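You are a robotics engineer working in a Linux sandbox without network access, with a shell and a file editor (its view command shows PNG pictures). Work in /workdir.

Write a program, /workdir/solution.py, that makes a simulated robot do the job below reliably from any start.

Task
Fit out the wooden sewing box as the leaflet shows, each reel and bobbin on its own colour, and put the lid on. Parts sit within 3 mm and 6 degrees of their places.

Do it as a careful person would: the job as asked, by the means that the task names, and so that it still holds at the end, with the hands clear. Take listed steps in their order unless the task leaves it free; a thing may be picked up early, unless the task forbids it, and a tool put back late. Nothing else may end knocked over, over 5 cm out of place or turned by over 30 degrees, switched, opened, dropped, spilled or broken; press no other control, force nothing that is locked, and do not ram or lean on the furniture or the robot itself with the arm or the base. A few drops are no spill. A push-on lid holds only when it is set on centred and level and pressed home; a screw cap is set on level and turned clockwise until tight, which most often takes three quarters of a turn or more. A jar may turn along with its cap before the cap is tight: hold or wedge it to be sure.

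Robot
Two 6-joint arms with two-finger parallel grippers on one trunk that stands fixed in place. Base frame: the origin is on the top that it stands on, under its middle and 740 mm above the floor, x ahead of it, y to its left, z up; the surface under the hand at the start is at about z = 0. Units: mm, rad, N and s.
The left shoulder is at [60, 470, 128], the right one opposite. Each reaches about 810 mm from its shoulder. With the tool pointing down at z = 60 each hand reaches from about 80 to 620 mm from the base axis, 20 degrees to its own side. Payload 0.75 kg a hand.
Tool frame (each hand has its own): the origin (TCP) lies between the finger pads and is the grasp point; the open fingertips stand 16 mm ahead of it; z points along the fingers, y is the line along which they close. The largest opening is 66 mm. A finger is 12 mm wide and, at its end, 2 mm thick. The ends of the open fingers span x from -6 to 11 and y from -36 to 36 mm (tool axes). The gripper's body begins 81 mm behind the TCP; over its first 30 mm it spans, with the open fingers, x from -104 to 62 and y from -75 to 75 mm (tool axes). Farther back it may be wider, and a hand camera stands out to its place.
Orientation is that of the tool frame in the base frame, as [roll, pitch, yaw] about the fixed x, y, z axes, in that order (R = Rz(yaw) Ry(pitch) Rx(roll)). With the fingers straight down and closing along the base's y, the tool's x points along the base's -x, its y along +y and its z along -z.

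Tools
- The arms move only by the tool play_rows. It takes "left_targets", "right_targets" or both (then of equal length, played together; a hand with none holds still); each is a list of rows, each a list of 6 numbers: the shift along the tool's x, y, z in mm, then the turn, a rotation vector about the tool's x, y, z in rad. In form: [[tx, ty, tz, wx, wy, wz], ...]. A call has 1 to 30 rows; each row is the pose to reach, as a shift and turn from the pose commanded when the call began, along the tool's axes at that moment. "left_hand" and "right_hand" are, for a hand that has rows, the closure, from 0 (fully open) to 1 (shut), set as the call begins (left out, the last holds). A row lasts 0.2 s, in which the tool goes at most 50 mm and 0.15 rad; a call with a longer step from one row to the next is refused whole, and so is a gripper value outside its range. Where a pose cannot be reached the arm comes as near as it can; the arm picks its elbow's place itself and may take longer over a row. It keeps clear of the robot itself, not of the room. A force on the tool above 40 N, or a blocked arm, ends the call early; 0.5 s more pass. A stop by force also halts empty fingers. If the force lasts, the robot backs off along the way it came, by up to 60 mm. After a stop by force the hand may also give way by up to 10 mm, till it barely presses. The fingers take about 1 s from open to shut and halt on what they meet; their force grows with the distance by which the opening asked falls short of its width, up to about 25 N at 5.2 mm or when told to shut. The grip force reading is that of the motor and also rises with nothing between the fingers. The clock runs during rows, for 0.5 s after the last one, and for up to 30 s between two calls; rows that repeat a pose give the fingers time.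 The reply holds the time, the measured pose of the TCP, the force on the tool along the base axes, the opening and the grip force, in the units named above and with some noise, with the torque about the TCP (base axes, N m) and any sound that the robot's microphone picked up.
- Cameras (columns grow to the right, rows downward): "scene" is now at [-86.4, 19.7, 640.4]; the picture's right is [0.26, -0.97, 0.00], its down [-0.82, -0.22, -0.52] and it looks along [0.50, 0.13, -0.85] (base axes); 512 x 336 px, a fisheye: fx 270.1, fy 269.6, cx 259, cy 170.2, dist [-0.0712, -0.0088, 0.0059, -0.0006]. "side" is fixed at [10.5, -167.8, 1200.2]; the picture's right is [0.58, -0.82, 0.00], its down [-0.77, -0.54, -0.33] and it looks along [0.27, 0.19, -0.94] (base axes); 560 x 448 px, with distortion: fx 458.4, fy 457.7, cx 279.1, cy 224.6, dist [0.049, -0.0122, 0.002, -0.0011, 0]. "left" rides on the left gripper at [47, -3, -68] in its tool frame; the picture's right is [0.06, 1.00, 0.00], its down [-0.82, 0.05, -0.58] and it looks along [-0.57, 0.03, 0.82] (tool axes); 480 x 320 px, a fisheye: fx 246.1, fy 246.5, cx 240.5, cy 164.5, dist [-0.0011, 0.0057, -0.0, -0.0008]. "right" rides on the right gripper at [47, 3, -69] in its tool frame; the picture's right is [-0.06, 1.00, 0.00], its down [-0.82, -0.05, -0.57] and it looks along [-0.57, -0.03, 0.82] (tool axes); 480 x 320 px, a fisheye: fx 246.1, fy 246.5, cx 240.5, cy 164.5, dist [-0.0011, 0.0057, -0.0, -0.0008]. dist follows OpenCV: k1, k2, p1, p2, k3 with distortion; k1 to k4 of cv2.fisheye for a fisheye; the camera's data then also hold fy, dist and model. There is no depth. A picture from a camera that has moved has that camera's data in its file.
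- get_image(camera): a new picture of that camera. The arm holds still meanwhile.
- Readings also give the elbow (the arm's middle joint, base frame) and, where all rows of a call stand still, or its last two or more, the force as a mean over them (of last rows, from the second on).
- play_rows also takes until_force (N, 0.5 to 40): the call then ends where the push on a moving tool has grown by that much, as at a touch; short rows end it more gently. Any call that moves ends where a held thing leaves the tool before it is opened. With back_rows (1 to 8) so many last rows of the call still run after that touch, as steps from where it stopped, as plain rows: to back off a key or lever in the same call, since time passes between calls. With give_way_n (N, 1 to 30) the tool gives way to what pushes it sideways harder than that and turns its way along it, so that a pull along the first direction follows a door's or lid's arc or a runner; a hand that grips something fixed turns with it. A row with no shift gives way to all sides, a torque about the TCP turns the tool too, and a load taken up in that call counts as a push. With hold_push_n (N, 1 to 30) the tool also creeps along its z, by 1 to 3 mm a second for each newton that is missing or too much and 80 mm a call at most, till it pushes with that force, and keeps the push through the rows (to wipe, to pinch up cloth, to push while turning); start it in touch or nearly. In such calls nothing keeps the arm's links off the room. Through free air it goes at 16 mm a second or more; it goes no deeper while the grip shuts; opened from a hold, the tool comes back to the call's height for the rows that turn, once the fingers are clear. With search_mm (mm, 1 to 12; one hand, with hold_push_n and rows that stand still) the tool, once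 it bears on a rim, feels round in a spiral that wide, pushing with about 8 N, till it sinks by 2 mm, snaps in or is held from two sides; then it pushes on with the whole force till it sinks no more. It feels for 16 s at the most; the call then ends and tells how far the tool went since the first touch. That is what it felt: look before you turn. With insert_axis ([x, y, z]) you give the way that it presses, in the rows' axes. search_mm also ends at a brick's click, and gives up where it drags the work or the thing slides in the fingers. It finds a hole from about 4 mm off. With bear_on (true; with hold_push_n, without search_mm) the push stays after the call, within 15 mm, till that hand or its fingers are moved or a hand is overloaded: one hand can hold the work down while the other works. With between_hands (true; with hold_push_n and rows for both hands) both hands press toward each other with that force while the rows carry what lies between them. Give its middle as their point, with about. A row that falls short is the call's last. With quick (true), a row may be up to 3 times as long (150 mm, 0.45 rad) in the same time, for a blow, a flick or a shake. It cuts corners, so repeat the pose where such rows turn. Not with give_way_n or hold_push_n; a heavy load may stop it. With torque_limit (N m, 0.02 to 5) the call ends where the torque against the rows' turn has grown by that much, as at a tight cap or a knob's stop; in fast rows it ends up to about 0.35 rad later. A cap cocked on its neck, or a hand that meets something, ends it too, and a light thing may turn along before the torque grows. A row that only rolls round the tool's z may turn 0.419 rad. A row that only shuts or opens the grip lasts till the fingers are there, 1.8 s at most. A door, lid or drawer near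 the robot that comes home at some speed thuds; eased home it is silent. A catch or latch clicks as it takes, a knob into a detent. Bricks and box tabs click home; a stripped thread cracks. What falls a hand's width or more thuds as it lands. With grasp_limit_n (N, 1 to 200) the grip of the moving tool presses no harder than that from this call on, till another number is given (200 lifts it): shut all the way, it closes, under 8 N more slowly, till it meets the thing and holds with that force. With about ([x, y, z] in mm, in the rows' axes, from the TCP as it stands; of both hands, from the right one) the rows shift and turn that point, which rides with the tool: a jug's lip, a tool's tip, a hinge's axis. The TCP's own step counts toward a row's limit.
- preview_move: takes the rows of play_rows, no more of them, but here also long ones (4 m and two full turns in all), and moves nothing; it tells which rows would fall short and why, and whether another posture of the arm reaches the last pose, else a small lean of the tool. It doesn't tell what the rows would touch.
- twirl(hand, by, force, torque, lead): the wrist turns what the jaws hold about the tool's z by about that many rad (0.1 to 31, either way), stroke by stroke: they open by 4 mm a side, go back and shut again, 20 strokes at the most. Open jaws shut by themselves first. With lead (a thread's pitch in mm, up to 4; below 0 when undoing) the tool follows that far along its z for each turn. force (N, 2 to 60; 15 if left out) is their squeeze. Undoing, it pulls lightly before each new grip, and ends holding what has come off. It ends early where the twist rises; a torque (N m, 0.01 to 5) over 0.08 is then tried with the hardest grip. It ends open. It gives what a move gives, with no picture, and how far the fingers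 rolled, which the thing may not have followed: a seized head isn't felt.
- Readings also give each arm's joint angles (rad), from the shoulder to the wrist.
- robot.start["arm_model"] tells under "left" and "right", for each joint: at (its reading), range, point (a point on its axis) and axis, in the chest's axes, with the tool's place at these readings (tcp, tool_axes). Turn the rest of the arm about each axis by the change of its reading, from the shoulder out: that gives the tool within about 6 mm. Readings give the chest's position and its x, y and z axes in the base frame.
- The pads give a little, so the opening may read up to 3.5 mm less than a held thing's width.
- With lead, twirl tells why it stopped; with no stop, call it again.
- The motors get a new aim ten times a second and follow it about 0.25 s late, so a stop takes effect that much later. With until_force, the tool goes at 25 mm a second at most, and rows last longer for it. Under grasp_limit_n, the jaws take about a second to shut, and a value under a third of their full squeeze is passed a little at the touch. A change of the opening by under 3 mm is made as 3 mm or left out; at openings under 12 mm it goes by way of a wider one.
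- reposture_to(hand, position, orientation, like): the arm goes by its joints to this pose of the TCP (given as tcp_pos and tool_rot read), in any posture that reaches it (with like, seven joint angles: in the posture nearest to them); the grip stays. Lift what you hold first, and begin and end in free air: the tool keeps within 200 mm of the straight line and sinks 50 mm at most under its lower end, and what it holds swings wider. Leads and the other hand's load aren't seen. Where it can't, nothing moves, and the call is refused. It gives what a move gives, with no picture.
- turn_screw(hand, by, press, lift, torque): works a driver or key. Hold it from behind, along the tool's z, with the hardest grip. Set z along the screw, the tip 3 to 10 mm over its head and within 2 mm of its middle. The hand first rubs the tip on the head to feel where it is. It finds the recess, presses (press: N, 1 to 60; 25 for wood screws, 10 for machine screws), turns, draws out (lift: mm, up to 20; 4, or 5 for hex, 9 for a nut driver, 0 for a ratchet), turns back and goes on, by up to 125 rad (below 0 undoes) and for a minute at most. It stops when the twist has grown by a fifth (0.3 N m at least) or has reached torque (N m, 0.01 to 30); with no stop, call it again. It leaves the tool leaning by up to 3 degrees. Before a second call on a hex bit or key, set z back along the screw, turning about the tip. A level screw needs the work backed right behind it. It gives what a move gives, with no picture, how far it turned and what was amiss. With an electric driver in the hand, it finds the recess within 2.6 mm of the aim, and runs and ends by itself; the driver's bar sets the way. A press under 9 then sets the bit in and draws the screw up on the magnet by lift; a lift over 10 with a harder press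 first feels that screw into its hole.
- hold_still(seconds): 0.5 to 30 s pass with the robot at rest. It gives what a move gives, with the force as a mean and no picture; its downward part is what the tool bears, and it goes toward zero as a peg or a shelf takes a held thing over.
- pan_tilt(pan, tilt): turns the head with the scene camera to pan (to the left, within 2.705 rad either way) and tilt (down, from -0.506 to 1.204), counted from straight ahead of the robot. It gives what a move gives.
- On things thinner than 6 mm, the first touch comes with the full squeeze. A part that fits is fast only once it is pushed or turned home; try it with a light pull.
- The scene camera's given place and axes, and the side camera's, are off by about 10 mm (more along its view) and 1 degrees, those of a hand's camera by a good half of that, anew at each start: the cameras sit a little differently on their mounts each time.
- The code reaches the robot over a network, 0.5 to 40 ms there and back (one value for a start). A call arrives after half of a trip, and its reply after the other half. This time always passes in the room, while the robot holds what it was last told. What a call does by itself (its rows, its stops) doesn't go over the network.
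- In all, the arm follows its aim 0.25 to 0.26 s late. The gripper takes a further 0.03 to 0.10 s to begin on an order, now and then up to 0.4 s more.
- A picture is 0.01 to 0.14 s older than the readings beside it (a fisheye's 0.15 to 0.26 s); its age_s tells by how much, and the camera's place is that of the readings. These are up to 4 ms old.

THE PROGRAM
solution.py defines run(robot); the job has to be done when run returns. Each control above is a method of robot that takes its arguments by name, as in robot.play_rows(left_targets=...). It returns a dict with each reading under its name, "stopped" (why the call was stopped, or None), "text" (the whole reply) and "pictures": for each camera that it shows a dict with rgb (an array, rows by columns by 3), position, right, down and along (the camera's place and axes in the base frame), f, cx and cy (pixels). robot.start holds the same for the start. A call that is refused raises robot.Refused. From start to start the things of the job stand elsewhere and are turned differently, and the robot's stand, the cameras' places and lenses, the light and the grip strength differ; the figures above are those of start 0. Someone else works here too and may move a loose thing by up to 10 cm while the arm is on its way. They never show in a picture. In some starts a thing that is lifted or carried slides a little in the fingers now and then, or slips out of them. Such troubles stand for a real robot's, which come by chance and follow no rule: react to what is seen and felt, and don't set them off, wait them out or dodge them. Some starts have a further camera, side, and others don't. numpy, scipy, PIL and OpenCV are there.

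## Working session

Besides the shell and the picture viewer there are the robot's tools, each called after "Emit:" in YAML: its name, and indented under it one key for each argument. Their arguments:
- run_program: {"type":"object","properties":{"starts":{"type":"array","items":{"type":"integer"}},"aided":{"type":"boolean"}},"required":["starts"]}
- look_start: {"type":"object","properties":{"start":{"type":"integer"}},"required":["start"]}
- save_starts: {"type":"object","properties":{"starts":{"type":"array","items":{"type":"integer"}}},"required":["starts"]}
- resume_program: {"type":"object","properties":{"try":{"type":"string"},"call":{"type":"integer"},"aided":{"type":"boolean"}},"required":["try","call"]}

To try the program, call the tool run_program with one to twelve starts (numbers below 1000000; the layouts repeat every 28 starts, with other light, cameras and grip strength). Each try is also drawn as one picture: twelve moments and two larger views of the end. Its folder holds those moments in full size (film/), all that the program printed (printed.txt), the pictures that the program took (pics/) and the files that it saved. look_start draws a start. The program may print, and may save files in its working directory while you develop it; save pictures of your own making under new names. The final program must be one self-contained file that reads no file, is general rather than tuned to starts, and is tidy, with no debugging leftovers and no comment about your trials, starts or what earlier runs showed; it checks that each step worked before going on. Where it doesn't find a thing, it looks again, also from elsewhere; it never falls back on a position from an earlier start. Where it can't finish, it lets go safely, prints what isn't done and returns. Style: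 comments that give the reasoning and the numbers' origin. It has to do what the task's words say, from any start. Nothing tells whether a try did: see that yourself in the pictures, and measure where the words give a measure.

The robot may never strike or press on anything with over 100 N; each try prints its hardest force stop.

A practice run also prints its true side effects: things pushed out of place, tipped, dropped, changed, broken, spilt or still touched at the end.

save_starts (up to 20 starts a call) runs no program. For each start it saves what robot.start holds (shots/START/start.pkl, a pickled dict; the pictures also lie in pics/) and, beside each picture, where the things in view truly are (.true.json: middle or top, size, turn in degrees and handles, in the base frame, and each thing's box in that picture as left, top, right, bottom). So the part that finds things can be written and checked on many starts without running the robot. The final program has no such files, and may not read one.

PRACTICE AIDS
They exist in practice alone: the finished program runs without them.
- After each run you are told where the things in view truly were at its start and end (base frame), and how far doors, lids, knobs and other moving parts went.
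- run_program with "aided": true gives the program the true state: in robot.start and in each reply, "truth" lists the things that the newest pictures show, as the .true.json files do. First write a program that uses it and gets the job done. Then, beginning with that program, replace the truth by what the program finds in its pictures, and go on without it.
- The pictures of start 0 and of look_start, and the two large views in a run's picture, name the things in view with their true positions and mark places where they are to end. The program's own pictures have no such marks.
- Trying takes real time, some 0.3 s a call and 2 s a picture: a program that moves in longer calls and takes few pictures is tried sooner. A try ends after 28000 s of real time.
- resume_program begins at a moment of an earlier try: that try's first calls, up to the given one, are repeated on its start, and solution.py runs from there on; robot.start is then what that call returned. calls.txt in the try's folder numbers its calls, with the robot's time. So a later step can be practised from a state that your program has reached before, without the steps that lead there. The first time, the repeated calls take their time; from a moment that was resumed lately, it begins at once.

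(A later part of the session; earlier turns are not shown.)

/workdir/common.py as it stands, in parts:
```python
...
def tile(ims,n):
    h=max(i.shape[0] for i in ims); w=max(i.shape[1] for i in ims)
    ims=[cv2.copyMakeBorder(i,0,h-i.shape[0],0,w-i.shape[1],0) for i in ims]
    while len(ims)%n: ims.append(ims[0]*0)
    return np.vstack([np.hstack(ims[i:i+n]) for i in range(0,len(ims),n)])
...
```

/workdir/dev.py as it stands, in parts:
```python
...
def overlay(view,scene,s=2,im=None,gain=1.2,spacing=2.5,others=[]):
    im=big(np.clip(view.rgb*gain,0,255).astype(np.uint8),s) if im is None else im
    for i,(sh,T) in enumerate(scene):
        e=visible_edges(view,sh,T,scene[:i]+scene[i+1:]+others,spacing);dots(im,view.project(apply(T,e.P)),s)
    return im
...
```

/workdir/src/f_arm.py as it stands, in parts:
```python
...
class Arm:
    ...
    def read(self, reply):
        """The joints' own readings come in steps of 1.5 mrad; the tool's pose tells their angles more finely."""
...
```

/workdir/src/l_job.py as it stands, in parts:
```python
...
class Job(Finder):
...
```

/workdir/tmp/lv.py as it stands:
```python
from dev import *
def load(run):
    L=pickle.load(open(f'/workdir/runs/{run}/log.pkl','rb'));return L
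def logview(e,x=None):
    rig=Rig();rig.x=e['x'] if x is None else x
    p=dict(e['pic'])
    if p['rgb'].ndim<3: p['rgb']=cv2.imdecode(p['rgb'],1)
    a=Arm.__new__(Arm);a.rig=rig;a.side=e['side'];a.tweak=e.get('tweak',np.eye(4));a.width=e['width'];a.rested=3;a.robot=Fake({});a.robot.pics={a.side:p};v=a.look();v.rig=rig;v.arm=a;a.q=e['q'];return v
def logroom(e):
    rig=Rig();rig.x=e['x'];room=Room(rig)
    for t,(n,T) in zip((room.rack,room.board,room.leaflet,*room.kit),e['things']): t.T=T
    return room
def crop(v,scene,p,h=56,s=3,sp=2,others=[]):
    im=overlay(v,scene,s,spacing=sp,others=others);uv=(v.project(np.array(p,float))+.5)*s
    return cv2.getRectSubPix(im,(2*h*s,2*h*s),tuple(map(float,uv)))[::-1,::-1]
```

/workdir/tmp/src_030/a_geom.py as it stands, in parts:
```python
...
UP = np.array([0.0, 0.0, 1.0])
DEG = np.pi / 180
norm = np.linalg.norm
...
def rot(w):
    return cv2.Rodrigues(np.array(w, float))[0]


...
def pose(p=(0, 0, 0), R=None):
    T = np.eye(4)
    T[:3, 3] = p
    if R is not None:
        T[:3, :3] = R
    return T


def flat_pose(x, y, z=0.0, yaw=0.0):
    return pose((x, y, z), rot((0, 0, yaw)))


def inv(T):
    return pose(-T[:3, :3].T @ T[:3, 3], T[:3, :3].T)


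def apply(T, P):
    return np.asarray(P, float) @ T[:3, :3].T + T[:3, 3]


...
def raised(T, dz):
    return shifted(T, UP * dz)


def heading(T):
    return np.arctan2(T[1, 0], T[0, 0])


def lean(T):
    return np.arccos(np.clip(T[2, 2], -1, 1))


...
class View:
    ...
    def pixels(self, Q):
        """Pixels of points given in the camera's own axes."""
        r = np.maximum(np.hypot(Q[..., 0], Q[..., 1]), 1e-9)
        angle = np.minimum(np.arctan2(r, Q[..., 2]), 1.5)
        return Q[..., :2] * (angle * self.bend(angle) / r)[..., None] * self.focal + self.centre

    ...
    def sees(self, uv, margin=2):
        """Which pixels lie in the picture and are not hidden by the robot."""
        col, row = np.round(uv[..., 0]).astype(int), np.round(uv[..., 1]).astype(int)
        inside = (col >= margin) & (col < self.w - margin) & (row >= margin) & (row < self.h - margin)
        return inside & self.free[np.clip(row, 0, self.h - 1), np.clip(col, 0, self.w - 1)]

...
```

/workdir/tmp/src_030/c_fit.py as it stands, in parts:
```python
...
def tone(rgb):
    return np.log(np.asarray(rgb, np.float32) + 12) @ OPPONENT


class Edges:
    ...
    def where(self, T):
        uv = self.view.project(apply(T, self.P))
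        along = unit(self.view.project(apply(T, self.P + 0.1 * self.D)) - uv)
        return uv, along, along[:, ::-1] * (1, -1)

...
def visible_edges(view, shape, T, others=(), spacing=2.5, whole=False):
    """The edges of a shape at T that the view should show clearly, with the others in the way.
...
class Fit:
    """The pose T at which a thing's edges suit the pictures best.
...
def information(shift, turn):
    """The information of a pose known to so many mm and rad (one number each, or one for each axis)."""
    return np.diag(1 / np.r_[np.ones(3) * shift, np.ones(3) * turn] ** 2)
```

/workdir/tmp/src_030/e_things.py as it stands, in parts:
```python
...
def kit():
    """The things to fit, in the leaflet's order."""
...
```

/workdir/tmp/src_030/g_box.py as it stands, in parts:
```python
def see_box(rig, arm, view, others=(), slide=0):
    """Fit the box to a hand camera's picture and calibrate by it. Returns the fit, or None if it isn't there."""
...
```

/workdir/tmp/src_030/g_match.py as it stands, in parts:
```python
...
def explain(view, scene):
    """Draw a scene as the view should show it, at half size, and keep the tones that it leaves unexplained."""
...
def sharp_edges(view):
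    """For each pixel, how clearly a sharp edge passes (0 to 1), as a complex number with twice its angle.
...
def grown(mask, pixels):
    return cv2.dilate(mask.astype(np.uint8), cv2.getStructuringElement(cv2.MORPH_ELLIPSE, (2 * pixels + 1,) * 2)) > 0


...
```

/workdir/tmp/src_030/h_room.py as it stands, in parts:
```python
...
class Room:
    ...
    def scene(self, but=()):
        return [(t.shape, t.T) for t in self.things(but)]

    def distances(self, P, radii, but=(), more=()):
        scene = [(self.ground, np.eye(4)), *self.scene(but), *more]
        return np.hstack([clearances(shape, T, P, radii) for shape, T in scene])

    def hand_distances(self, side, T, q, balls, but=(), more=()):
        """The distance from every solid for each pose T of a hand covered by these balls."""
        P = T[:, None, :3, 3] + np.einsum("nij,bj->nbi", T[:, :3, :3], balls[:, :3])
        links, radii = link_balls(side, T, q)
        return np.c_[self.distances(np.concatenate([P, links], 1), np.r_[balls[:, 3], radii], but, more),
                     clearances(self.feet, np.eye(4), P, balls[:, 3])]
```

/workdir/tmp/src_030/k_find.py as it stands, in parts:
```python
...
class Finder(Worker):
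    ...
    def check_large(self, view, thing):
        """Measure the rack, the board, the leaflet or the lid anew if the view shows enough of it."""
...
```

View /workdir/tmp/o.png

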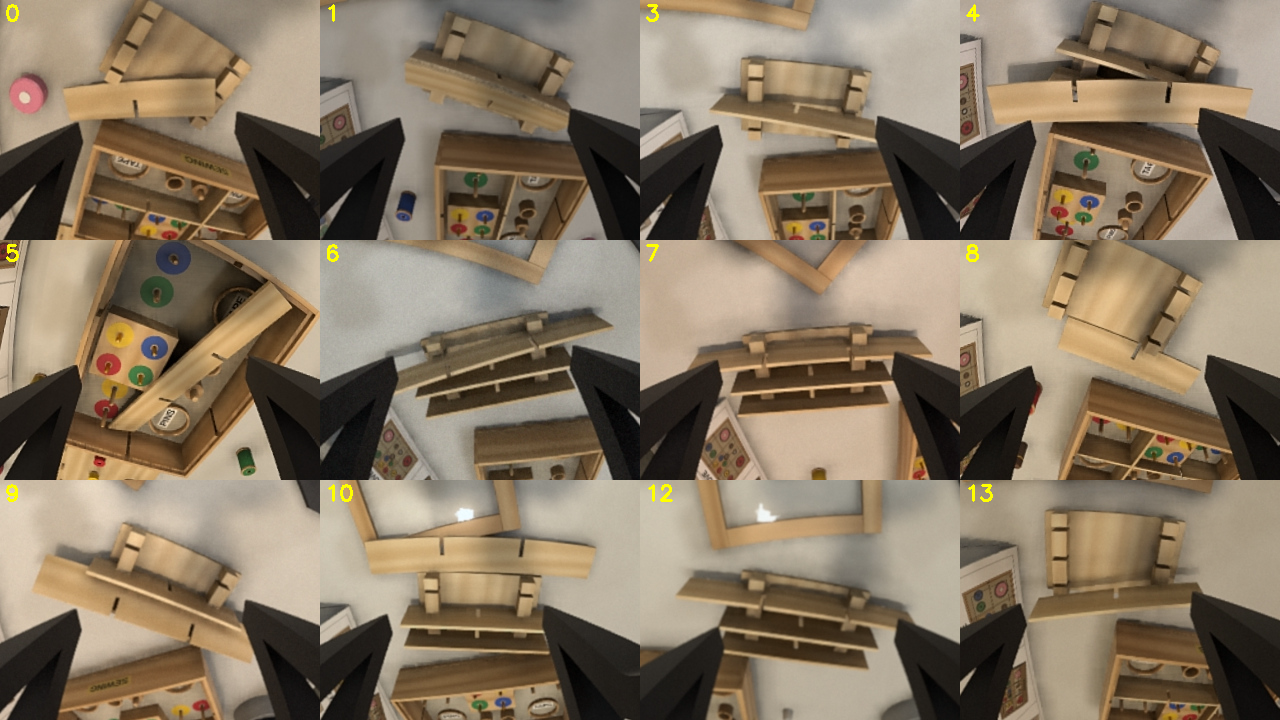

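```bash
cd /workdir; cat src/c_fit.py; sed -n 1,171p src/b_shape.py
```

```text
# ----------------------------------------------------------------------------------------------
# Fitting a shape's edges to a picture
# ----------------------------------------------------------------------------------------------
# Brightness and two colour differences of log RGB. Shadows change only the first, so it counts less.
OPPONENT = np.array([[0.2, 0.2, 0.2], [0.9, -0.9, 0.0], [0.45, 0.45, -0.9]]).T


def tone(rgb):
    return np.log(np.asarray(rgb, np.float32) + 12) @ OPPONENT


class Edges:
    """Points P with tangents D on a thing's edges, and the change of tone expected across each.

    Across those marked either_way the change may also go the other way; where none is given, any clear
    change will do. That goes for all edges of a shiny thing, which mirrors what is round it."""

    def __init__(self, view, P, D, change, either_way=False, shiny=False):
        self.view, self.P, self.D, self.change, self.shiny = view, P, D, change, shiny
        self.either_way, self.vague = np.zeros(len(P), bool) | either_way, ~change.any(1)

    def __len__(self):
        return len(self.P)

    def where(self, T):
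        uv = self.view.project(apply(T, self.P))
        along = unit(self.view.project(apply(T, self.P + 0.1 * self.D)) - uv)
        return uv, along, along[:, ::-1] * (1, -1)

    def profiles(self, T, reach):
        """Every half pixel across each edge: how fast the picture changes, and how well that suits."""
        uv, along, across = self.where(T)
        s = np.arange(-reach - 1.0, reach + 1.1, 0.5)
        line = uv[:, None] + across[:, None] * s[None, :, None]
        rgb = sum(self.view.sample(line + k * along[:, None]) for k in (-1.0, 0.0, 1.0)) / 3
        slope = rgb[:, 2:] - rgb[:, :-2]
        change = (slope / (rgb[:, 1:-1] + 12)) @ OPPONENT
        likeness = (unit(change) * unit(self.change)[:, None]).sum(2)
        likeness[self.either_way] = np.abs(likeness[self.either_way])
        # The edge lies where the plain values change fastest; the logarithm's peak is off to the dark side.
        strength = norm((slope / (rgb.mean(1, keepdims=True) + 12)) @ OPPONENT, axis=2)
        clear = np.minimum(1, norm(change, axis=2) / (0.1 * norm(self.change, axis=1) + 1e-6)[:, None])
        good = np.clip((likeness - 0.3) / 0.5, 0, 1) * clear
        good[self.vague] = np.clip(norm(change[self.vague], axis=2) / 0.04 - 0.4, 0, 1)
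        if self.shiny:
            # Less the slope of its surroundings (2.5 px), a soft shadow leaves nothing.
            change = np.float32(change[..., 0])
            strength = np.abs(change - cv2.GaussianBlur(change, (0, 1), 5, sigmaY=0.01)) * 2
            good = np.clip(strength / 0.015 - 0.4, 0, 1)
        return s[1:-1], strength, good * self.view.sees(line[:, 1:-1])

    def measure(self, T, reach):
        """For each edge the normal of the plane through the camera in which it is seen, and a weight."""
        s, strength, good = self.profiles(T, reach)
        inner = strength[:, 1:-1]
        peak = (inner >= strength[:, :-2]) & (inner > strength[:, 2:])
        score = peak * good[:, 1:-1] * np.sqrt(inner) * np.exp(-0.5 * (s[1:-1] / reach) ** 2)
        k, i, found = score.argmax(1) + 1, np.arange(len(self)), score.max(1) > 0
        a, b, c = strength[i, k - 1], strength[i, k], strength[i, k + 1]
        offset = s[k] + 0.25 * (a - c) / np.minimum(a - 2 * b + c, -1e-9) * found
        uv, along, across = self.where(T)
        uv = uv + across * offset[:, None]
        plane = unit(np.cross(self.view.rays(uv), self.view.rays(uv + along)))
        return plane @ self.view.T[:3, :3].T, found * good[i, k] ** 2

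    def misfit(self, T, plane):
        """The edges' distances from their planes in pixels, and how a step of T changes them."""
        P = apply(T, self.P)
        ray = P - self.view.T[:3, 3]
        plane = plane * (self.view.f / norm(ray, axis=1))[:, None]
        return (plane * ray).sum(1), np.c_[plane, np.cross(P - T[:3, 3], plane)]

    def suits(self, T, reach, moves):
        """How well the edges suit the picture after each of many moves of their pixels (moves x edges x 2)."""
        s, strength, good = self.profiles(T, reach)
        good = cv2.GaussianBlur((good * np.minimum(strength / 0.1, 1)).astype(np.float32), (0, 1), 2.5, sigmaY=0.01)
        k = np.round((np.einsum("mei,ei->me", moves, self.where(T)[2]) - s[0]) * 2).astype(int)
        return good[np.arange(len(self)), np.clip(k, 0, len(s) - 1)].mean(1)

    def slid(self, T, reach, turns=(0.0,)):
        """T after the slide and turn across the picture, within reach pixels, that suits the edges best."""
        uv, grid = self.where(T)[0], np.arange(-reach, reach + 0.1, 1.5, np.float32)
        slides, best = np.stack(np.meshgrid(grid, grid), -1).reshape(-1, 1, 2), (-1, None)
        for turn in turns:
            moves = slides + np.float32(turn * (uv - uv.mean(0))[:, ::-1] * (1, -1))
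            score = self.suits(T, 1.5 * reach, moves)
            best = max(best, (score.max(), moves[score.argmax()]), key=lambda b: b[0])
        R = Rotation.align_vectors(self.view.rays(uv + best[1]), self.view.rays(uv))[0].as_matrix()
        return self.view.T @ pose(R=R) @ inv(self.view.T) @ T


def visible_edges(view, shape, T, others=(), spacing=2.5, whole=False):
    """The edges of a shape at T that the view should show clearly, with the others in the way.

    With whole, all of its outline counts, whatever lies behind it."""
    eye, to_camera = view.T[:3, 3], inv(view.T) @ T
    P, D = shape.edges(apply(inv(T), eye), spacing)
    Q = apply(to_camera, P)
    uv = view.pixels(Q)
    along = view.pixels(apply(to_camera, P + 0.1 * D)) - uv
    # An edge seen nearly end on (under 0.2 of its full size) has no clear direction.
    keep = view.sees(uv, 3) & (norm(along, axis=1) > 0.02 * view.f / norm(Q, axis=1))
    P, D, Q, uv, across = P[keep], D[keep], Q[keep], uv[keep], unit(along[keep])[:, ::-1] * (1, -1)
    scene = [(shape, T), *others]
    keep = cast(scene, eye, unit(Q) @ view.T[:3, :3].T)[0] > norm(Q, axis=1) - 0.7
    P, D, uv, across = P[keep], D[keep], uv[keep], across[keep]
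    sides = np.vstack([uv + k * across for k in (-1.6, -0.4, 0.4, 1.6)])
    _, colour, which = cast(scene, eye, view.rays(sides) @ view.T[:3, :3].T)
    colour, own = tone(colour).reshape(4, -1, 3), which.reshape(4, -1)[1:3] == 0
    change, outline = colour[2] - colour[1], own[0] != own[1]
    # Another edge within 1.6 px would pull this one aside; a change under 0.1 is lost in the grain.
    crowding = norm(colour[0] - colour[1], axis=1) + norm(colour[3] - colour[2], axis=1)
    keep = own.any(0) & (norm(change, axis=1) > 0.1) & (crowding < 0.6 * norm(change, axis=1))
    if whole or shape.shiny:
        keep, change[outline] = keep | outline, 0
    keep &= view.sees(uv + 3 * across) & view.sees(uv - 3 * across)
    return Edges(view, P[keep], D[keep], change[keep], outline[keep] & shape.dull, shape.shiny)


class Fit:
    """The pose T at which a thing's edges suit the pictures best.

    edges_at(T) lists the Edges in each picture, prior is the information (6 x 6) that the first
    guess carries, and each reach is one round that seeks the edges within so many pixels.
    The result holds the pictures' own information, the number of edges and the share that was met."""

    def __init__(self, edges_at, guess, prior, reaches=(6, 3, 2), begin=None):
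        self.T, self.info, self.count, self.share = guess if begin is None else begin, np.zeros((6, 6)), 0, 0.0
        for reach in reaches:
            seen = [(e, *e.measure(self.T, reach)) for e in edges_at(self.T) if len(e)]
            if not seen:
                self.info, self.count, self.share = np.zeros((6, 6)), 0, 0.0
                return
            good = np.concatenate([w for _, _, w in seen])
            for _ in range(5):
                r, J = (np.concatenate(a) for a in zip(*(e.misfit(self.T, plane) for e, plane, _ in seen)))
                # Cauchy weights. Neighbours share their errors, so each edge counts as good to 1 px only.
                w = good / (1 + (4 * r / reach) ** 2)
                self.info = J.T * w @ J
                pull = J.T @ (w * r) + prior @ gap(self.T, guess)
                self.T = step(self.T, -np.linalg.solve(self.info + prior, pull))
            self.count, self.share = len(r), np.mean((good > 0.3) & (np.abs(r) < 1))


def information(shift, turn):
    """The information of a pose known to so many mm and rad (one number each, or one for each axis)."""
    return np.diag(1 / np.r_[np.ones(3) * shift, np.ones(3) * turn] ** 2)


# ----------------------------------------------------------------------------------------------
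# Shapes: things made of blocks and turned parts, which can be ray-cast and have edges
# ----------------------------------------------------------------------------------------------
# Colours of upward faces as the cameras show them where the table top reads TABLE. Only their
# ratios are used, so that brightness and colour cast drop out.
TABLE = (190, 180, 155)
WOOD = (182, 142, 90)
FELT = (130, 118, 91)
DIM = (70, 46, 20)
PAPER = (200, 185, 155)
BRASS = (160, 112, 30)
BLACK = (32, 30, 28)


class Shape:
    def __init__(self):
        self.blocks, self.segments, self.lines, self.rims = [], [], [], []
        self.solids, self.fixed = [], {}
        # A dull thing may be lighter or darker than the shadows behind it.
        self.shiny = self.dull = False

    def solid(self, x, y, z, radius=0.0):
        """Room that the hands must keep out of: a block, grown sideways by radius."""
        self.solids.append([*np.mean([x, y, z], 1), *np.ptp([x, y, z], axis=1) / 2, radius])
        return self

    def post(self, x, y, z, radius):
        return self.solid((x, x), (y, y), z, radius)

    def block(self, x, y, z, colour, shade=0.6, edges=True):
        """A block over the ranges x, y, z; its sides are darker than its top by shade."""
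        self.blocks.append([x[0], y[0], z[0], x[1], y[1], z[1], *colour, shade])
        if edges:
            for a in (0, 1):
                for b in (0, 1):
                    self.line((x[0], y[a], z[b]), (x[1], y[a], z[b]))
                    self.line((x[a], y[0], z[b]), (x[a], y[1], z[b]))
                    self.line((x[a], y[b], z[0]), (x[a], y[b], z[1]))
        return self

    def line(self, a, b):
        self.lines.append([*a, *b])

    def turned(self, x, y, profile, colour, shade=0.6):
        """The surface that the (radius, z) points sweep about an upright axis through x, y."""
        for a, b in zip(profile, profile[1:]):
            self.segments.append([x, y, *a, *b, *colour, shade])
        for r, z in profile:
            if r > 0 and [x, y, r, z] not in self.rims:
                self.rims.append([x, y, r, z])
        return self

    def cast(self, eye, d):
        """Distance, colour and normal where rays from eye along d first meet the shape."""
        n = len(d)
        best, look, normal = np.full(n, np.inf), np.zeros((n, 4)), np.zeros((n, 3))
        every = np.arange(n)
        d = np.where(np.abs(d) < 1e-9, 1e-9, d)
        if self.blocks:
            B = np.array(self.blocks, float)
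            enter, leave = [], []
            for k in range(3):
                a, b = (B[:, k] - eye[k]) / d[:, k:k + 1], (B[:, k + 3] - eye[k]) / d[:, k:k + 1]
                enter.append(np.minimum(a, b))
                leave.append(np.maximum(a, b))
            t = np.maximum(np.maximum(enter[0], enter[1]), enter[2])
            t = np.where((t <= np.minimum(np.minimum(leave[0], leave[1]), leave[2])) & (t > 0), t, np.inf)
            i = t.argmin(1)
            axis = np.stack([e[every, i] for e in enter], 1).argmax(1)
            best, look = t[every, i], B[i, 6:]
            normal[every, axis] = -np.sign(d[every, axis])
        for x, y, segments, middle, reach in self.lathes():
            o = eye - (x, y, 0)
            to_middle = UP * middle - o
            near = np.flatnonzero(to_middle @ to_middle - (d @ to_middle) ** 2 < reach ** 2)
            if not len(near):
                continue
            e = d[near]
            dd, od, oo = (e[:, :2] ** 2).sum(1)[:, None], (e[:, :2] @ o[:2])[:, None], o[:2] @ o[:2]
            r0, z0, r1, z1 = segments[:, 2:6].T
            level = np.abs(z1 - z0) < 1e-6
            slope = (r1 - r0) / np.where(level, 1, z1 - z0)
            r_eye, dz = r0 + slope * (o[2] - z0), e[:, 2:]
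            a, b, c = dd - (slope * dz) ** 2, od - r_eye * slope * dz, oo - r_eye ** 2
            root = np.sqrt(np.maximum(b * b - a * c, 0))
            t = np.full(a.shape, np.inf)
            for sign in (-1, 1):
                s = (-b + sign * root) / np.where(np.abs(a) < 1e-12, 1e-12, a)
                z = o[2] + s * dz
                t = np.where((root > 0) & (s > 0) & (s < t) & ((z - z0) * (z - z1) <= 0) & ~level, s, t)
            s = (z0 - o[2]) / dz
            rr = oo + 2 * s * od + s * s * dd
            t = np.where(level & (s > 0) & ((rr - r0 ** 2) * (rr - r1 ** 2) <= 0), s, t)
            i = t.argmin(1)
            t = t[np.arange(len(near)), i]
            hit = t < best[near]
            i, t, e, near = i[hit], t[hit], e[hit], near[hit]
            out = unit((o + e * t[:, None])[:, :2])
            m = unit(np.c_[out * (z1 - z0)[i, None], (r0 - r1)[i]])
            best[near], look[near] = t, segments[i, 6:]
            normal[near] = -m * np.sign((m * e).sum(1))[:, None]
        return best, look, normal

    def ball(self):
        """The middle and radius of a ball round all that can be seen of the shape."""
        if not hasattr(self, "bounds"):
            P = [b[k:k + 3] for b in self.blocks for k in (0, 3)]
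            P += [(x + k * r, y + k * r, z) for x, y, r, z in self.rims for k in (-1, 1)]
            self.bounds = (np.min(P, 0) + np.max(P, 0)) / 2, norm(np.ptp(P, axis=0)) / 2 + 2
        return self.bounds

    def lathes(self):
        """The turned segments by axis, with a ball round each group to skip rays that miss it."""
        if not hasattr(self, "groups"):
            S, self.groups = np.array(self.segments, float).reshape(-1, 10), []
            for x, y in np.unique(S[:, :2], axis=0):
                G = S[(S[:, 0] == x) & (S[:, 1] == y)]
                z = G[:, [3, 5]]
                reach = np.hypot(G[:, [2, 4]].max(), np.ptp(z) / 2) + 0.1
                self.groups.append((x, y, G, (z.min() + z.max()) / 2, reach))
        return self.groups

    def edges(self, eye, spacing):
        """Points and tangents of all sharp edges, and of the outlines of turned parts from eye."""
        if spacing not in self.fixed:
            P, D = [np.zeros((0, 3))], [np.zeros((0, 3))]
            for line in np.array(self.lines, float):
                a, b = line[:3], line[3:]
                n = int(norm(b - a) / (1.5 * spacing))
                P.append(a + np.outer((np.arange(n) + 0.5) / max(n, 1), b - a))
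                D.append(np.tile(unit(b - a), (n, 1)))
            for x, y, r, z in self.rims:
                n = max(8, int(2 * np.pi * r / spacing))
                c, s = np.cos(np.arange(n) * 2 * np.pi / n), np.sin(np.arange(n) * 2 * np.pi / n)
                P.append(np.c_[x + r * c, y + r * s, np.full(n, z)])
                D.append(np.c_[-s, c, np.zeros(n)])
            self.fixed[spacing] = np.vstack(P), np.vstack(D)
        P, D = [[a] for a in self.fixed[spacing]]
        for x, y, r0, z0, r1, z1, *_ in self.segments:
            if z1 == z0:
                continue
            away, toward = np.hypot(eye[0] - x, eye[1] - y), np.arctan2(eye[1] - y, eye[0] - x)
            cos = (r0 + (r1 - r0) / (z1 - z0) * (eye[2] - z0)) / max(away, 1e-6)
            if abs(cos) >= 1:
                continue
            n = max(1, int(np.hypot(r1 - r0, z1 - z0) / spacing))
            for angle in (toward + np.arccos(cos), toward - np.arccos(cos)):
                c, s = np.cos(angle), np.sin(angle)
                a, b = np.array([x + r0 * c, y + r0 * s, z0]), np.array([x + r1 * c, y + r1 * s, z1])
                P.append(a + np.outer((np.arange(n) + 0.5) / n, b - a))
                D.append(np.tile(unit(b - a), (n, 1)))
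        return np.vstack(P), np.vstack(D)


def cast(scene, eye, d):
    """Distance, shaded colour and index (-1: the table) of what rays meet in [(shape, pose), ...]."""
    best = np.where(d[:, 2] < -1e-3, -eye[2] / np.minimum(d[:, 2], -1e-3), 1e4)
    colour, which = np.tile(np.array(TABLE, float), (len(d), 1)), np.full(len(d), -1)
    for i, (shape, T) in enumerate(scene):
        middle, radius = shape.ball()
        to_middle = apply(T, middle) - eye
        near = np.flatnonzero(to_middle @ to_middle - (d @ to_middle) ** 2 < radius ** 2)
        if len(near):
            t, look, normal = shape.cast(apply(inv(T), eye), d[near] @ T[:3, :3])
            hit = t < best[near]
            facing_up = np.clip(normal[hit] @ T[2, :3], 0, 1)[:, None]
            colour[near[hit]] = look[hit, :3] * (look[hit, 3:] + (1 - look[hit, 3:]) * facing_up)
            best[near[hit]], which[near[hit]] = t[hit], i
    return best, colour, which
```

```bash
cd /workdir; cat dev.py | sed -n 1,60p; cat > tmp/f2.py <<'E'
exec(open('tmp/lv.py').read())
C={}
for s in (0,1,3,4,5,6,7,8,9,10,12,13):
    L=load(f'032_start{s}');E=[e for e in L['log'] if e['tag']=='fallen'];info=[h for h in L['head'] if 'k' in h][0]
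    C[s]=dict(E=E,**info)
pickle.dump(C,open('tmp/fallen.pkl','wb'))
E
./py tmp/f2.py
```

```text
import glob,sys,time
VERB=[0]
def note(*a):
    if VERB[0]: print(*["%.2f"%x if isinstance(x,(float,np.floating)) else x for x in a])
sys.path.insert(0,'/workdir')
for _f in sorted(glob.glob('/workdir/src/[a-y]_*.py')): exec(compile(open(_f).read(),_f,'exec'))
import pickle,json
from common import start,truth,save,tile,big
np.set_printoptions(suppress=True,linewidth=170,precision=2)
def render(view,scene,sub=1):
    r,c=np.mgrid[:view.h*sub,:view.w*sub];uv=(np.stack([c,r],-1).reshape(-1,2)+.5)/sub-.5
    out=[cast(scene,view.T[:3,3],view.rays(u)@view.T[:3,:3].T)[1] for u in np.array_split(uv,10*sub*sub)]
    return np.clip(np.vstack(out),0,255).reshape(view.h*sub,view.w*sub,3).astype(np.uint8)
def dots(im,uv,s,col=(0,255,255),r=1):
    for u in uv: cv2.circle(im,tuple(np.round(((u+.5)*s-.5)*8).astype(int).tolist()),r*8,col,-1,cv2.LINE_AA,3)
    return im
def overlay(view,scene,s=2,im=None,gain=1.2,spacing=2.5,others=[]):
    im=big(np.clip(view.rgb*gain,0,255).astype(np.uint8),s) if im is None else im
    for i,(sh,T) in enumerate(scene):
        e=visible_edges(view,sh,T,scene[:i]+scene[i+1:]+others,spacing);dots(im,view.project(apply(T,e.P)),s)
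    return im
class Fake:
    def __init__(s,st): s.start=st;s.pics=st.get('pictures')
    def get_image(s,camera): return dict(pictures=s.pics)
def from_truth(room,tr):
    """put things where the truth says (dev only)"""
    seen=set();shorts=[]
    by={t.name:t for t in room.kit}
    for t in tr:
        n=t['name'];c=np.array(t['centre'],float);yaw=t['yaw']*DEG
        if 'box' in n: room.rig.put_box(flat_pose(c[0],c[1],0,yaw),5);continue
        if n=='long divider':
            T=flat_pose(c[0],c[1],8,yaw);by[n].T=T;room.rack.T=T@flat_pose(0,32,-8)
            for th,y in zip(room.kit[1:3],(32,64)): th.T=T@flat_pose(0,y)
            continue
        if n=='short divider': continue
        th=by[n.replace(' cotton','').replace(' plastic','').replace('round ','').replace('silver ','')]
        R=rot((0,0,yaw+np.pi/2))@rot((0,t.get('tilt',0)*DEG,0));th.T=pose(c-R[:,2]*th.shape.height/2,R)
    a,b=by['red bobbin'].T[:3,3],by['blue bobbin'].T[:3,3];d=b-a;m=(a+b)/2
    room.board.T=flat_pose(m[0],m[1],0,np.arctan2(d[1],d[0])-np.pi/2)@flat_pose(-8,0)
```

```bash
cd /workdir; cat > tmp/f3.py <<'E'
exec(open('tmp/lv.py').read())
C=pickle.load(open('tmp/fallen.pkl','rb'))
def case(s):
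    c=C[s];E=c['E'];room=logroom(E[-1])
    for t,sd in zip(room.kit,E[-1]['seated']): t.seated=sd
    thing=room.kit[c['k']];thing.last=c['last'];views=[]
    for e in E:
        v=logview(e);v.others=[];see_box(v.rig,v.arm,v,room.scene([room.box]));views.append(v)
    job=Job.__new__(Job);job.room=room;job.rig=room.rig
    tr=[t for t in E[0]['truth'] if 'divider' in t['name']]
    return job,thing,views,tr
exec(open('tmp/f4.py').read())
ims=[]
for s in map(int,sys.argv[1:]) if sys.argv[1:] else C:
    job,thing,views,tr=case(s);t0=time.time()
    for v in views:
        job.check_large(v,job.room.rack)
    score,T=find_fallen(job,thing,views)
    m=apply(T,UP*22);t=min(tr,key=lambda t:norm(m-t['centre'])+10*abs(t['size'][0]-2*thing.shape.half_length))
    print(s,'%.2f'%score,(m-t['centre']).round(),round(lean(T)/DEG),t['tilt'],t['centre'],round(time.time()-t0),flush=True)
    im=overlay(views[0],[(thing.shape,T)],1,others=job.room.scene([thing]),spacing=4)[:240,80:400].copy();cv2.putText(im,str(s),(5,20),0,.7,(255,255,0),2);ims.append(im)
ims+=[0*ims[0]]*(-len(ims)%4)
cv2.imwrite('tmp/o.png',np.vstack([np.hstack(ims[i:i+4]) for i in range(0,len(ims),4)])[...,::-1])
E
cat > tmp/f4.py <<'E'
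def scattered(poses, count, shift, turn, random):
    steps = np.tile(np.eye(4), (len(poses) * count, 1, 1))
    steps[:, :3, :3] = Rotation.from_rotvec(random.normal(size=(len(steps), 3)) * turn).as_matrix()
    steps[:, :3, 3] = random.normal(size=(len(steps), 3)) * shift
    steps[::count] = np.eye(4)
    return np.repeat(poses, count, 0) @ steps

def outline_match(view, image, lines, poses):
    C = np.float32(inv(view.T) @ poses)
    Q = (C[:, :3, :3].reshape(-1, 3) @ np.float32(lines.reshape(-1, 3).T)).reshape(len(C), 3, -1).transpose(0, 2, 1) + C[:, None, :3, 3]
    uv = np.float32(view.pixels(Q)).reshape(len(C), *lines.shape[:2], 2)
    along, uv = np.diff(uv, axis=2).view(np.complex64)[..., 0], (uv[:, :, 1:] + uv[:, :, :-1]) / 2
    col, row = np.round(uv[..., 0]).astype(int).clip(0, view.w - 1), np.round(uv[..., 1]).astype(int).clip(0, view.h - 1)
    return -(np.conj(along) ** 2 / (np.abs(along) ** 2 + 1) * image[row, col]).real.mean(2)

def find_fallen(self, thing, views):
    room, part, random = self.room, thing.shape, np.random.default_rng(0)
    x, y, z, hx, hy, hz, _ = part.solids[0]
    corners = np.array([(-hx, 0, -hz), (hx, 0, -hz), (hx, 0, hz), (-hx, 0, hz)])
    lines = np.linspace(corners, np.roll(corners, 1, 0), 8, axis=1)
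    weights = np.sqrt(norm(lines[:, 0] - lines[:, -1], axis=1));weights/=weights.sum()
    inner = (lines * 0.9).reshape(-1, 3)
    maps = []
    for view in views:
        explain(view, room.scene([thing]) + view.others)
        drawn = grown(norm(cv2.morphologyEx(view.drawn, cv2.MORPH_GRADIENT, np.ones((3, 3))), axis=2) > 0.06, 1)
        sharp = sharp_edges(view) * np.where(drawn, DR, 1) * view.sees(np.stack(np.mgrid[:view.h,:view.w][::-1],-1))
        maps.append(np.float32(np.dstack([sharp.real, sharp.imag])))
    last = flat_pose(*apply(thing.last, (x, y, z))[:2], 0, heading(thing.last))
    seeds = np.array([raised(last, h) @ pose(R=rot((roll, 0, 0))) for h in (2, 15, 30, 45, 60, 72) for roll in np.arange(-4, 4) * np.pi / 8])
    poses = scattered(seeds, 1500, (15, 25, 25), (0.15, 0.15, 0.15), random)
    for blur, keep, count, spread in ((5, 1000, 30, 6), (3.5, 400, 40, 4), (2.5, 200, 40, 2.5), (1.5, 100, 40, 1.5), (1.2, 100, 1, 0)):
        images = [cv2.GaussianBlur(m, (0, 0), blur).view(np.complex64)[..., 0] for m in maps]
        low = (poses[:, 2, :3] @ corners.T + poses[:, 2, 3:]).min(1)
        poses = poses[(low > -2 - blur) & (low < 70)]
        score = sum(outline_match(v, im, lines, poses) for v, im in zip(views, images)) @ weights
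        order = np.argsort(-score)
        # one from each cell
        cell = np.round(np.c_[poses[order, :3, 3] / (3*blur), poses[order, :3, 0] * 40 / blur, poses[order, 2, 1:3] * 10 / blur])
        order = order[np.sort(np.unique(cell, axis=0, return_index=True)[1])][:3 * keep]
        P = poses[order, None, :3, 3] + np.einsum("nij,bj->nbi", poses[order, :3, :3], inner)
        d = room.distances(P, np.zeros(len(inner)), [thing, room.rack]).min(1)
        order = order[d > -1 - blur][:keep]
        top = score[order[0]]
        poses = scattered(poses[order], count, spread * np.array([1.5, 1, 1]), spread * np.array([0.04, 0.01, 0.01]), random)
    best = []
    for T in poses[:6]:
        for half in (0, np.pi):
            G = T @ pose(R=rot((half, 0, 0))) @ pose((-x, -y, -z))
            others = room.scene([thing])
            fit = Fit(lambda T: [visible_edges(v, part, T, others + v.others, 3, True) for v in views], G, information(4, (0.1)), (4, 3, 2))
            best.append((fit.share, fit.T))
    return max(best, key=lambda b: b[0])
DR=0.3
E
./py tmp/f3.py
```

```text
Traceback (most recent call last):
  File "/workdir/tmp/f3.py", line 18, in <module>
    score,T=find_fallen(job,thing,views)
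            ~~~~~~~~~~~^^^^^^^^^^^^^^^^^
  File "<string>", line 36, in find_fallen
  File "<string>", line 36, in <genexpr>
  File "<string>", line 12, in outline_match
ValueError: To change to a dtype of a different size, the last axis must be contiguous
```

View /workdir/tmp/o.png

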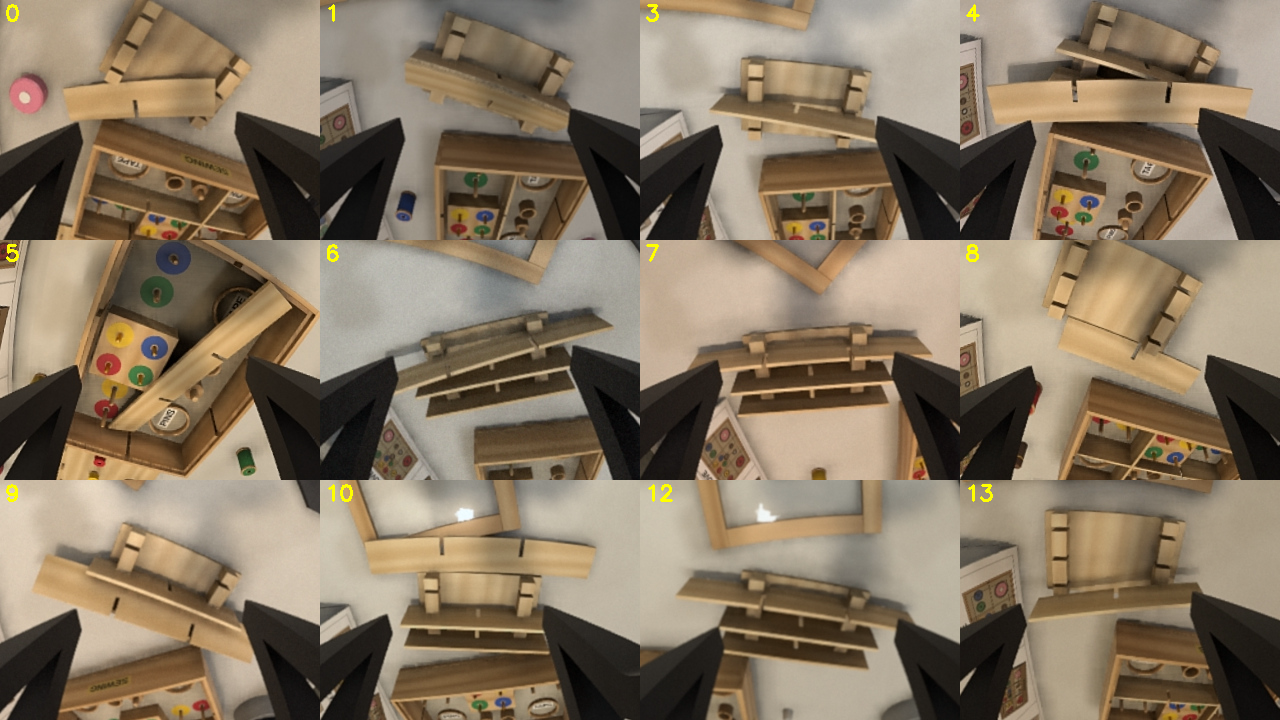

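```bash
cd /workdir; sed -i 's/np.diff(uv, axis=2).view(np.complex64)\[..., 0\]/np.diff(uv, axis=2) @ np.complex64((1, 1j))/' tmp/f4.py; ./py tmp/f3.py
```

```text
0 0.94 [-1. -4.  0.] 94 96 [337.0, -61.0, 17.0] 2
1 0.78 [-29.  75. -18.] 174 49 [362.0, -156.0, 41.0] 2
3 0.89 [2. 2. 0.] 9 9 [340.0, -236.0, 40.0] 2
4 0.90 [-2. -0.  1.] 89 90 [297.0, -146.0, 54.0] 2
5 0.91 [-1. -0.  0.] 111 110 [255.0, 0.0, 43.0] 2
6 0.93 [-8.  3.  0.] 9 9 [316.0, -301.0, 42.0] 2
7 0.77 [2. 1. 0.] 0 0 [419.0, -248.0, 30.0] 2
8 0.97 [-0. -2. -0.] 90 90 [305.0, -95.0, 2.0] 2
9 0.31 [-11. -17.  -8.] 27 46 [247.0, -214.0, 43.0] 2
10 0.38 [72. 66. 31.] 4 84 [327.0, -290.0, 8.0] 2
12 0.64 [-1. -1.  3.] 177 0 [254.0, -209.0, 30.0] 2
13 0.89 [ 5. -2. -0.] 0 0 [354.0, -146.0, 49.0] 2
```

View /workdir/tmp/o.png

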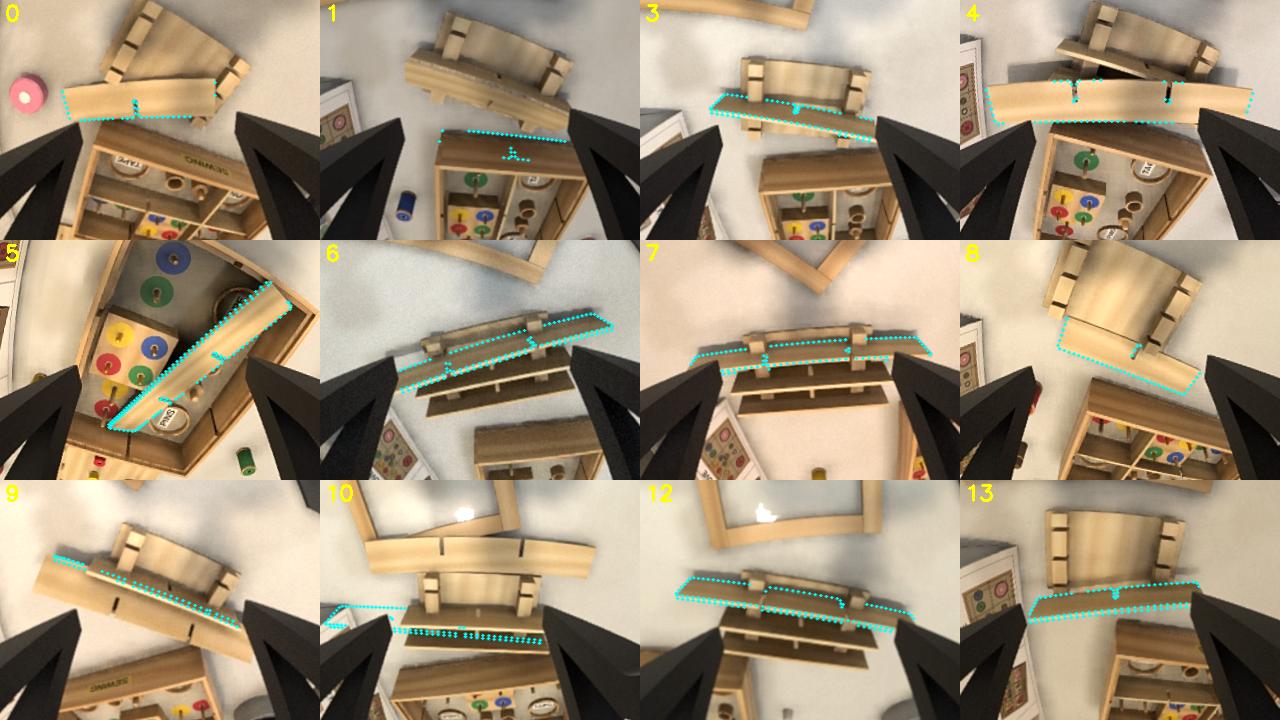

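```bash
cd /workdir; cat > tmp/f4.py <<'E'
import os
DR,GR,WR,NS=map(float,os.environ.get('P','0.15 2 0.3 4000').split())
def scattered(poses, count, shift, turn, random):
    steps = np.tile(np.eye(4), (len(poses) * count, 1, 1))
    steps[:, :3, :3] = Rotation.from_rotvec(random.normal(size=(len(steps), 3)) * turn).as_matrix()
    steps[:, :3, 3] = random.normal(size=(len(steps), 3)) * shift
    steps[::count] = np.eye(4)
    return np.repeat(poses, count, 0) @ steps

def placed(poses, P):
    return np.moveaxis(poses[:, :3, :3] @ P.T + poses[:, :3, 3:], 1, 2)

def outline_match(view, image, lines, poses):
    uv = view.pixels(placed(np.float32(inv(view.T) @ poses), np.float32(lines.reshape(-1, 3)))).reshape(len(poses), len(lines), -1, 2)
    along, uv = np.diff(uv, axis=2) @ (1, 1j), (uv[:, :, 1:] + uv[:, :, :-1]) / 2
    seen = image[uv[..., 1].round().astype(int).clip(0, view.h - 1), uv[..., 0].round().astype(int).clip(0, view.w - 1)]
    edges = -(np.conj(along) ** 2 / (np.abs(along) ** 2 + 1) * (seen[..., 0] + 1j * seen[..., 1])).real.mean(2)
    return edges[:, :4] @ (0.16, 0.34, 0.16, 0.34) + WR * seen[:, 4:, :, 2].mean((1, 2))

def find_fallen(self, thing, views):
    room, part, random = self.room, thing.shape, np.random.default_rng(int(os.environ.get('S',0)))
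    x, y, z, hx, hy, hz, _ = part.solids[0]
    corners = np.array([(-hx, 0, -hz), (hx, 0, -hz), (hx, 0, hz), (-hx, 0, hz)])[[1,2,3,0]]
    lines = np.linspace(np.roll(corners, -1, 0),corners,  8, axis=1)
    lines = np.vstack([lines, lines[1::2] * (1, 0.5, 0.5)])
    inner = (lines * 0.9).reshape(-1, 3)
    maps = []
    for view in views:
        explain(view, room.scene([thing]) + view.others)
        drawn = grown(norm(cv2.morphologyEx(view.drawn, cv2.MORPH_GRADIENT, np.ones((3, 3))), axis=2) > 0.06, int(GR))
        sharp = sharp_edges(view) * np.where(drawn, DR, 1)
        wood = (tone(part.colour) - view.drawn)[..., 1:]
        gain = np.clip((wood * (2 * view.rest[..., 1:] - wood)).sum(2) / 0.06, -1, 1)
        maps.append(np.float32(np.dstack([sharp.real, sharp.imag, gain]) * ~grown(~view.free, 2)[..., None]))
    last = flat_pose(*apply(thing.last, (x, y, z))[:2], 0, heading(thing.last))
    seeds = np.array([raised(last, h) @ pose(R=rot((roll, 0, 0))) for h in (2, 15, 30, 45, 60, 72) for roll in np.arange(-4, 4) * np.pi / 8])
    poses = scattered(seeds, int(NS), (15, 28, 28), (0.15, 0.15, 0.15), random)
    for blur, keep, count, spread in ((5, 1500, 30, 6), (3.5, 600, 40, 4), (2.5, 300, 40, 2.5), (1.5, 100, 40, 1.5), (1.2, 100, 1, 0)):
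        images = [cv2.GaussianBlur(m, (0, 0), blur)*(blur/2,blur/2,1) for m in maps]
        for im in images: im[[0,-1]]=0;im[:,[0,-1]]=0
        low = placed(poses, corners)[..., 2].min(1)
        poses = poses[(low > -2 - blur) & (low < 70)]
        score = sum(outline_match(v, im, lines, poses) for v, im in zip(views, images))
        order = np.argsort(-score)
        # one from each cell
        cell = np.round(np.c_[poses[order, :3, 3] / (3*blur), poses[order, :3, 0] * 40 / blur, poses[order, 2, 1:3] * 10 / blur])
        order = order[np.sort(np.unique(cell, axis=0, return_index=True)[1])][:3 * keep]
        d = room.distances(placed(poses[order], inner), np.zeros(len(inner)), [thing, room.rack]).min(1)
        order = order[d > -1 - blur][:keep]
        top = score[order[0]]
        poses = scattered(poses[order], count, spread * np.array([1.5, 1, 1]), spread * np.array([0.04, 0.01, 0.01]), random)
    best = []
    for T in poses[:8]:
        for half in (0, np.pi):
            G = T @ pose(R=rot((half, 0, 0))) @ pose((-x, -y, -z))
            if lean(G) > 2.4: continue
            others = room.scene([thing])
            fit = Fit(lambda T: [visible_edges(v, part, T, others + v.others, 3, True) for v in views], G, information(4, (0.1)), (4, 3, 2))
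            best.append((fit.share, fit.T))
    print('top %.2f'%(top/len(views)),end=' ')
    return max(best, key=lambda b: b[0])
E
(P="0.15 2 0.3 4000" ./py tmp/f3.py > tmp/a1.txt &  P="0.3 1 0.15 4000" S=1 ./py tmp/f3.py > tmp/a2.txt; wait); paste tmp/a1.txt tmp/a2.txt | sed 's/\[[0-9.]*, [-0-9., ]*\]//g'
```

```text
top 0.37 0 0.94 [-1. -4.  0.] 94 96  5	top 0.31 0 0.94 [-1. -3.  0.] 94 96  5
top 0.20 1 0.10 [ 8.  6. -6.] 31 49  4	top 0.17 1 0.16 [  9.  10. -10.] 29 49  4
top 0.31 3 0.89 [2. 2. 0.] 9 9  4	top 0.31 3 0.89 [2. 2. 0.] 9 9  4
top 0.30 4 0.90 [-2. -0.  1.] 89 90  5	top 0.25 4 0.90 [-2. -0.  1.] 89 90  5
top 0.24 5 0.91 [-1. -0.  0.] 111 110  5	top 0.22 5 0.90 [-1. -0.  0.] 111 110  5
top 0.32 6 0.93 [-8.  3.  0.] 9 9  4	top 0.29 6 0.93 [-8.  3.  0.] 9 9  4
top 0.34 7 0.80 [2. 1. 0.] 0 0  4	top 0.32 7 0.79 [2. 1. 0.] 0 0  4
top 0.42 8 0.96 [-0. -2. -0.] 91 90  5	top 0.31 8 0.96 [-0. -2. -0.] 90 90  4
top 0.26 9 0.93 [ 1. -2.  0.] 45 46  5	top 0.23 9 0.93 [ 1. -2.  0.] 45 46  5
top 0.34 10 0.73 [-12.   2.   1.] 77 84  4	top 0.26 10 0.73 [-12.   2.   1.] 102 84  4
top 0.35 12 0.83 [-2.  1. -1.] 1 0  4	top 0.33 12 0.83 [-2.  1. -2.] 1 0  4
top 0.35 13 0.89 [ 5. -2. -0.] 0 0  4	top 0.30 13 0.89 [ 5. -2. -0.] 0 0  4
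```

```bash
cd /workdir; cat > tmp/f5.py <<'E'
exec(open('tmp/f3.py').read().split("ims=[]")[0])
ims=[]
for s in (10,1):
    job,thing,views,tr=case(s)
    for v in views: job.check_large(v,job.room.rack)
    score,T=find_fallen(job,thing,views);print([v.box_seen is not None for v in views],tr)
    for v in views:
        im=overlay(v,[(thing.shape,T)]+job.room.scene([thing,job.room.box]),1,spacing=5)[:240,80:400].copy();ims.append(im)
cv2.imwrite('tmp/o.png',np.vstack([np.hstack(ims[i:i+4]) for i in range(0,len(ims),4)])[...,::-1])
E
./py tmp/f5.py | cut -c1-200
```

```text
top 0.34 [True, True, True, True] [{'name': 'long divider', 'centre': [327.0, -290.0, 8.0], 'size': [268.0, 4.0, 44.0], 'yaw': -5.0, 'tilt': 84, 'foot_top_z': [0.0, 16.0]}, {'name': 'short divider', '
top 0.20 [True, True, True, True] [{'name': 'long divider', 'centre': [325.0, 56.0, 32.0], 'size': [268.0, 4.0, 44.0], 'yaw': 88.0, 'tilt': 0, 'foot_top_z': [10.0, 54.0]}, {'name': 'short divider', 'c
```

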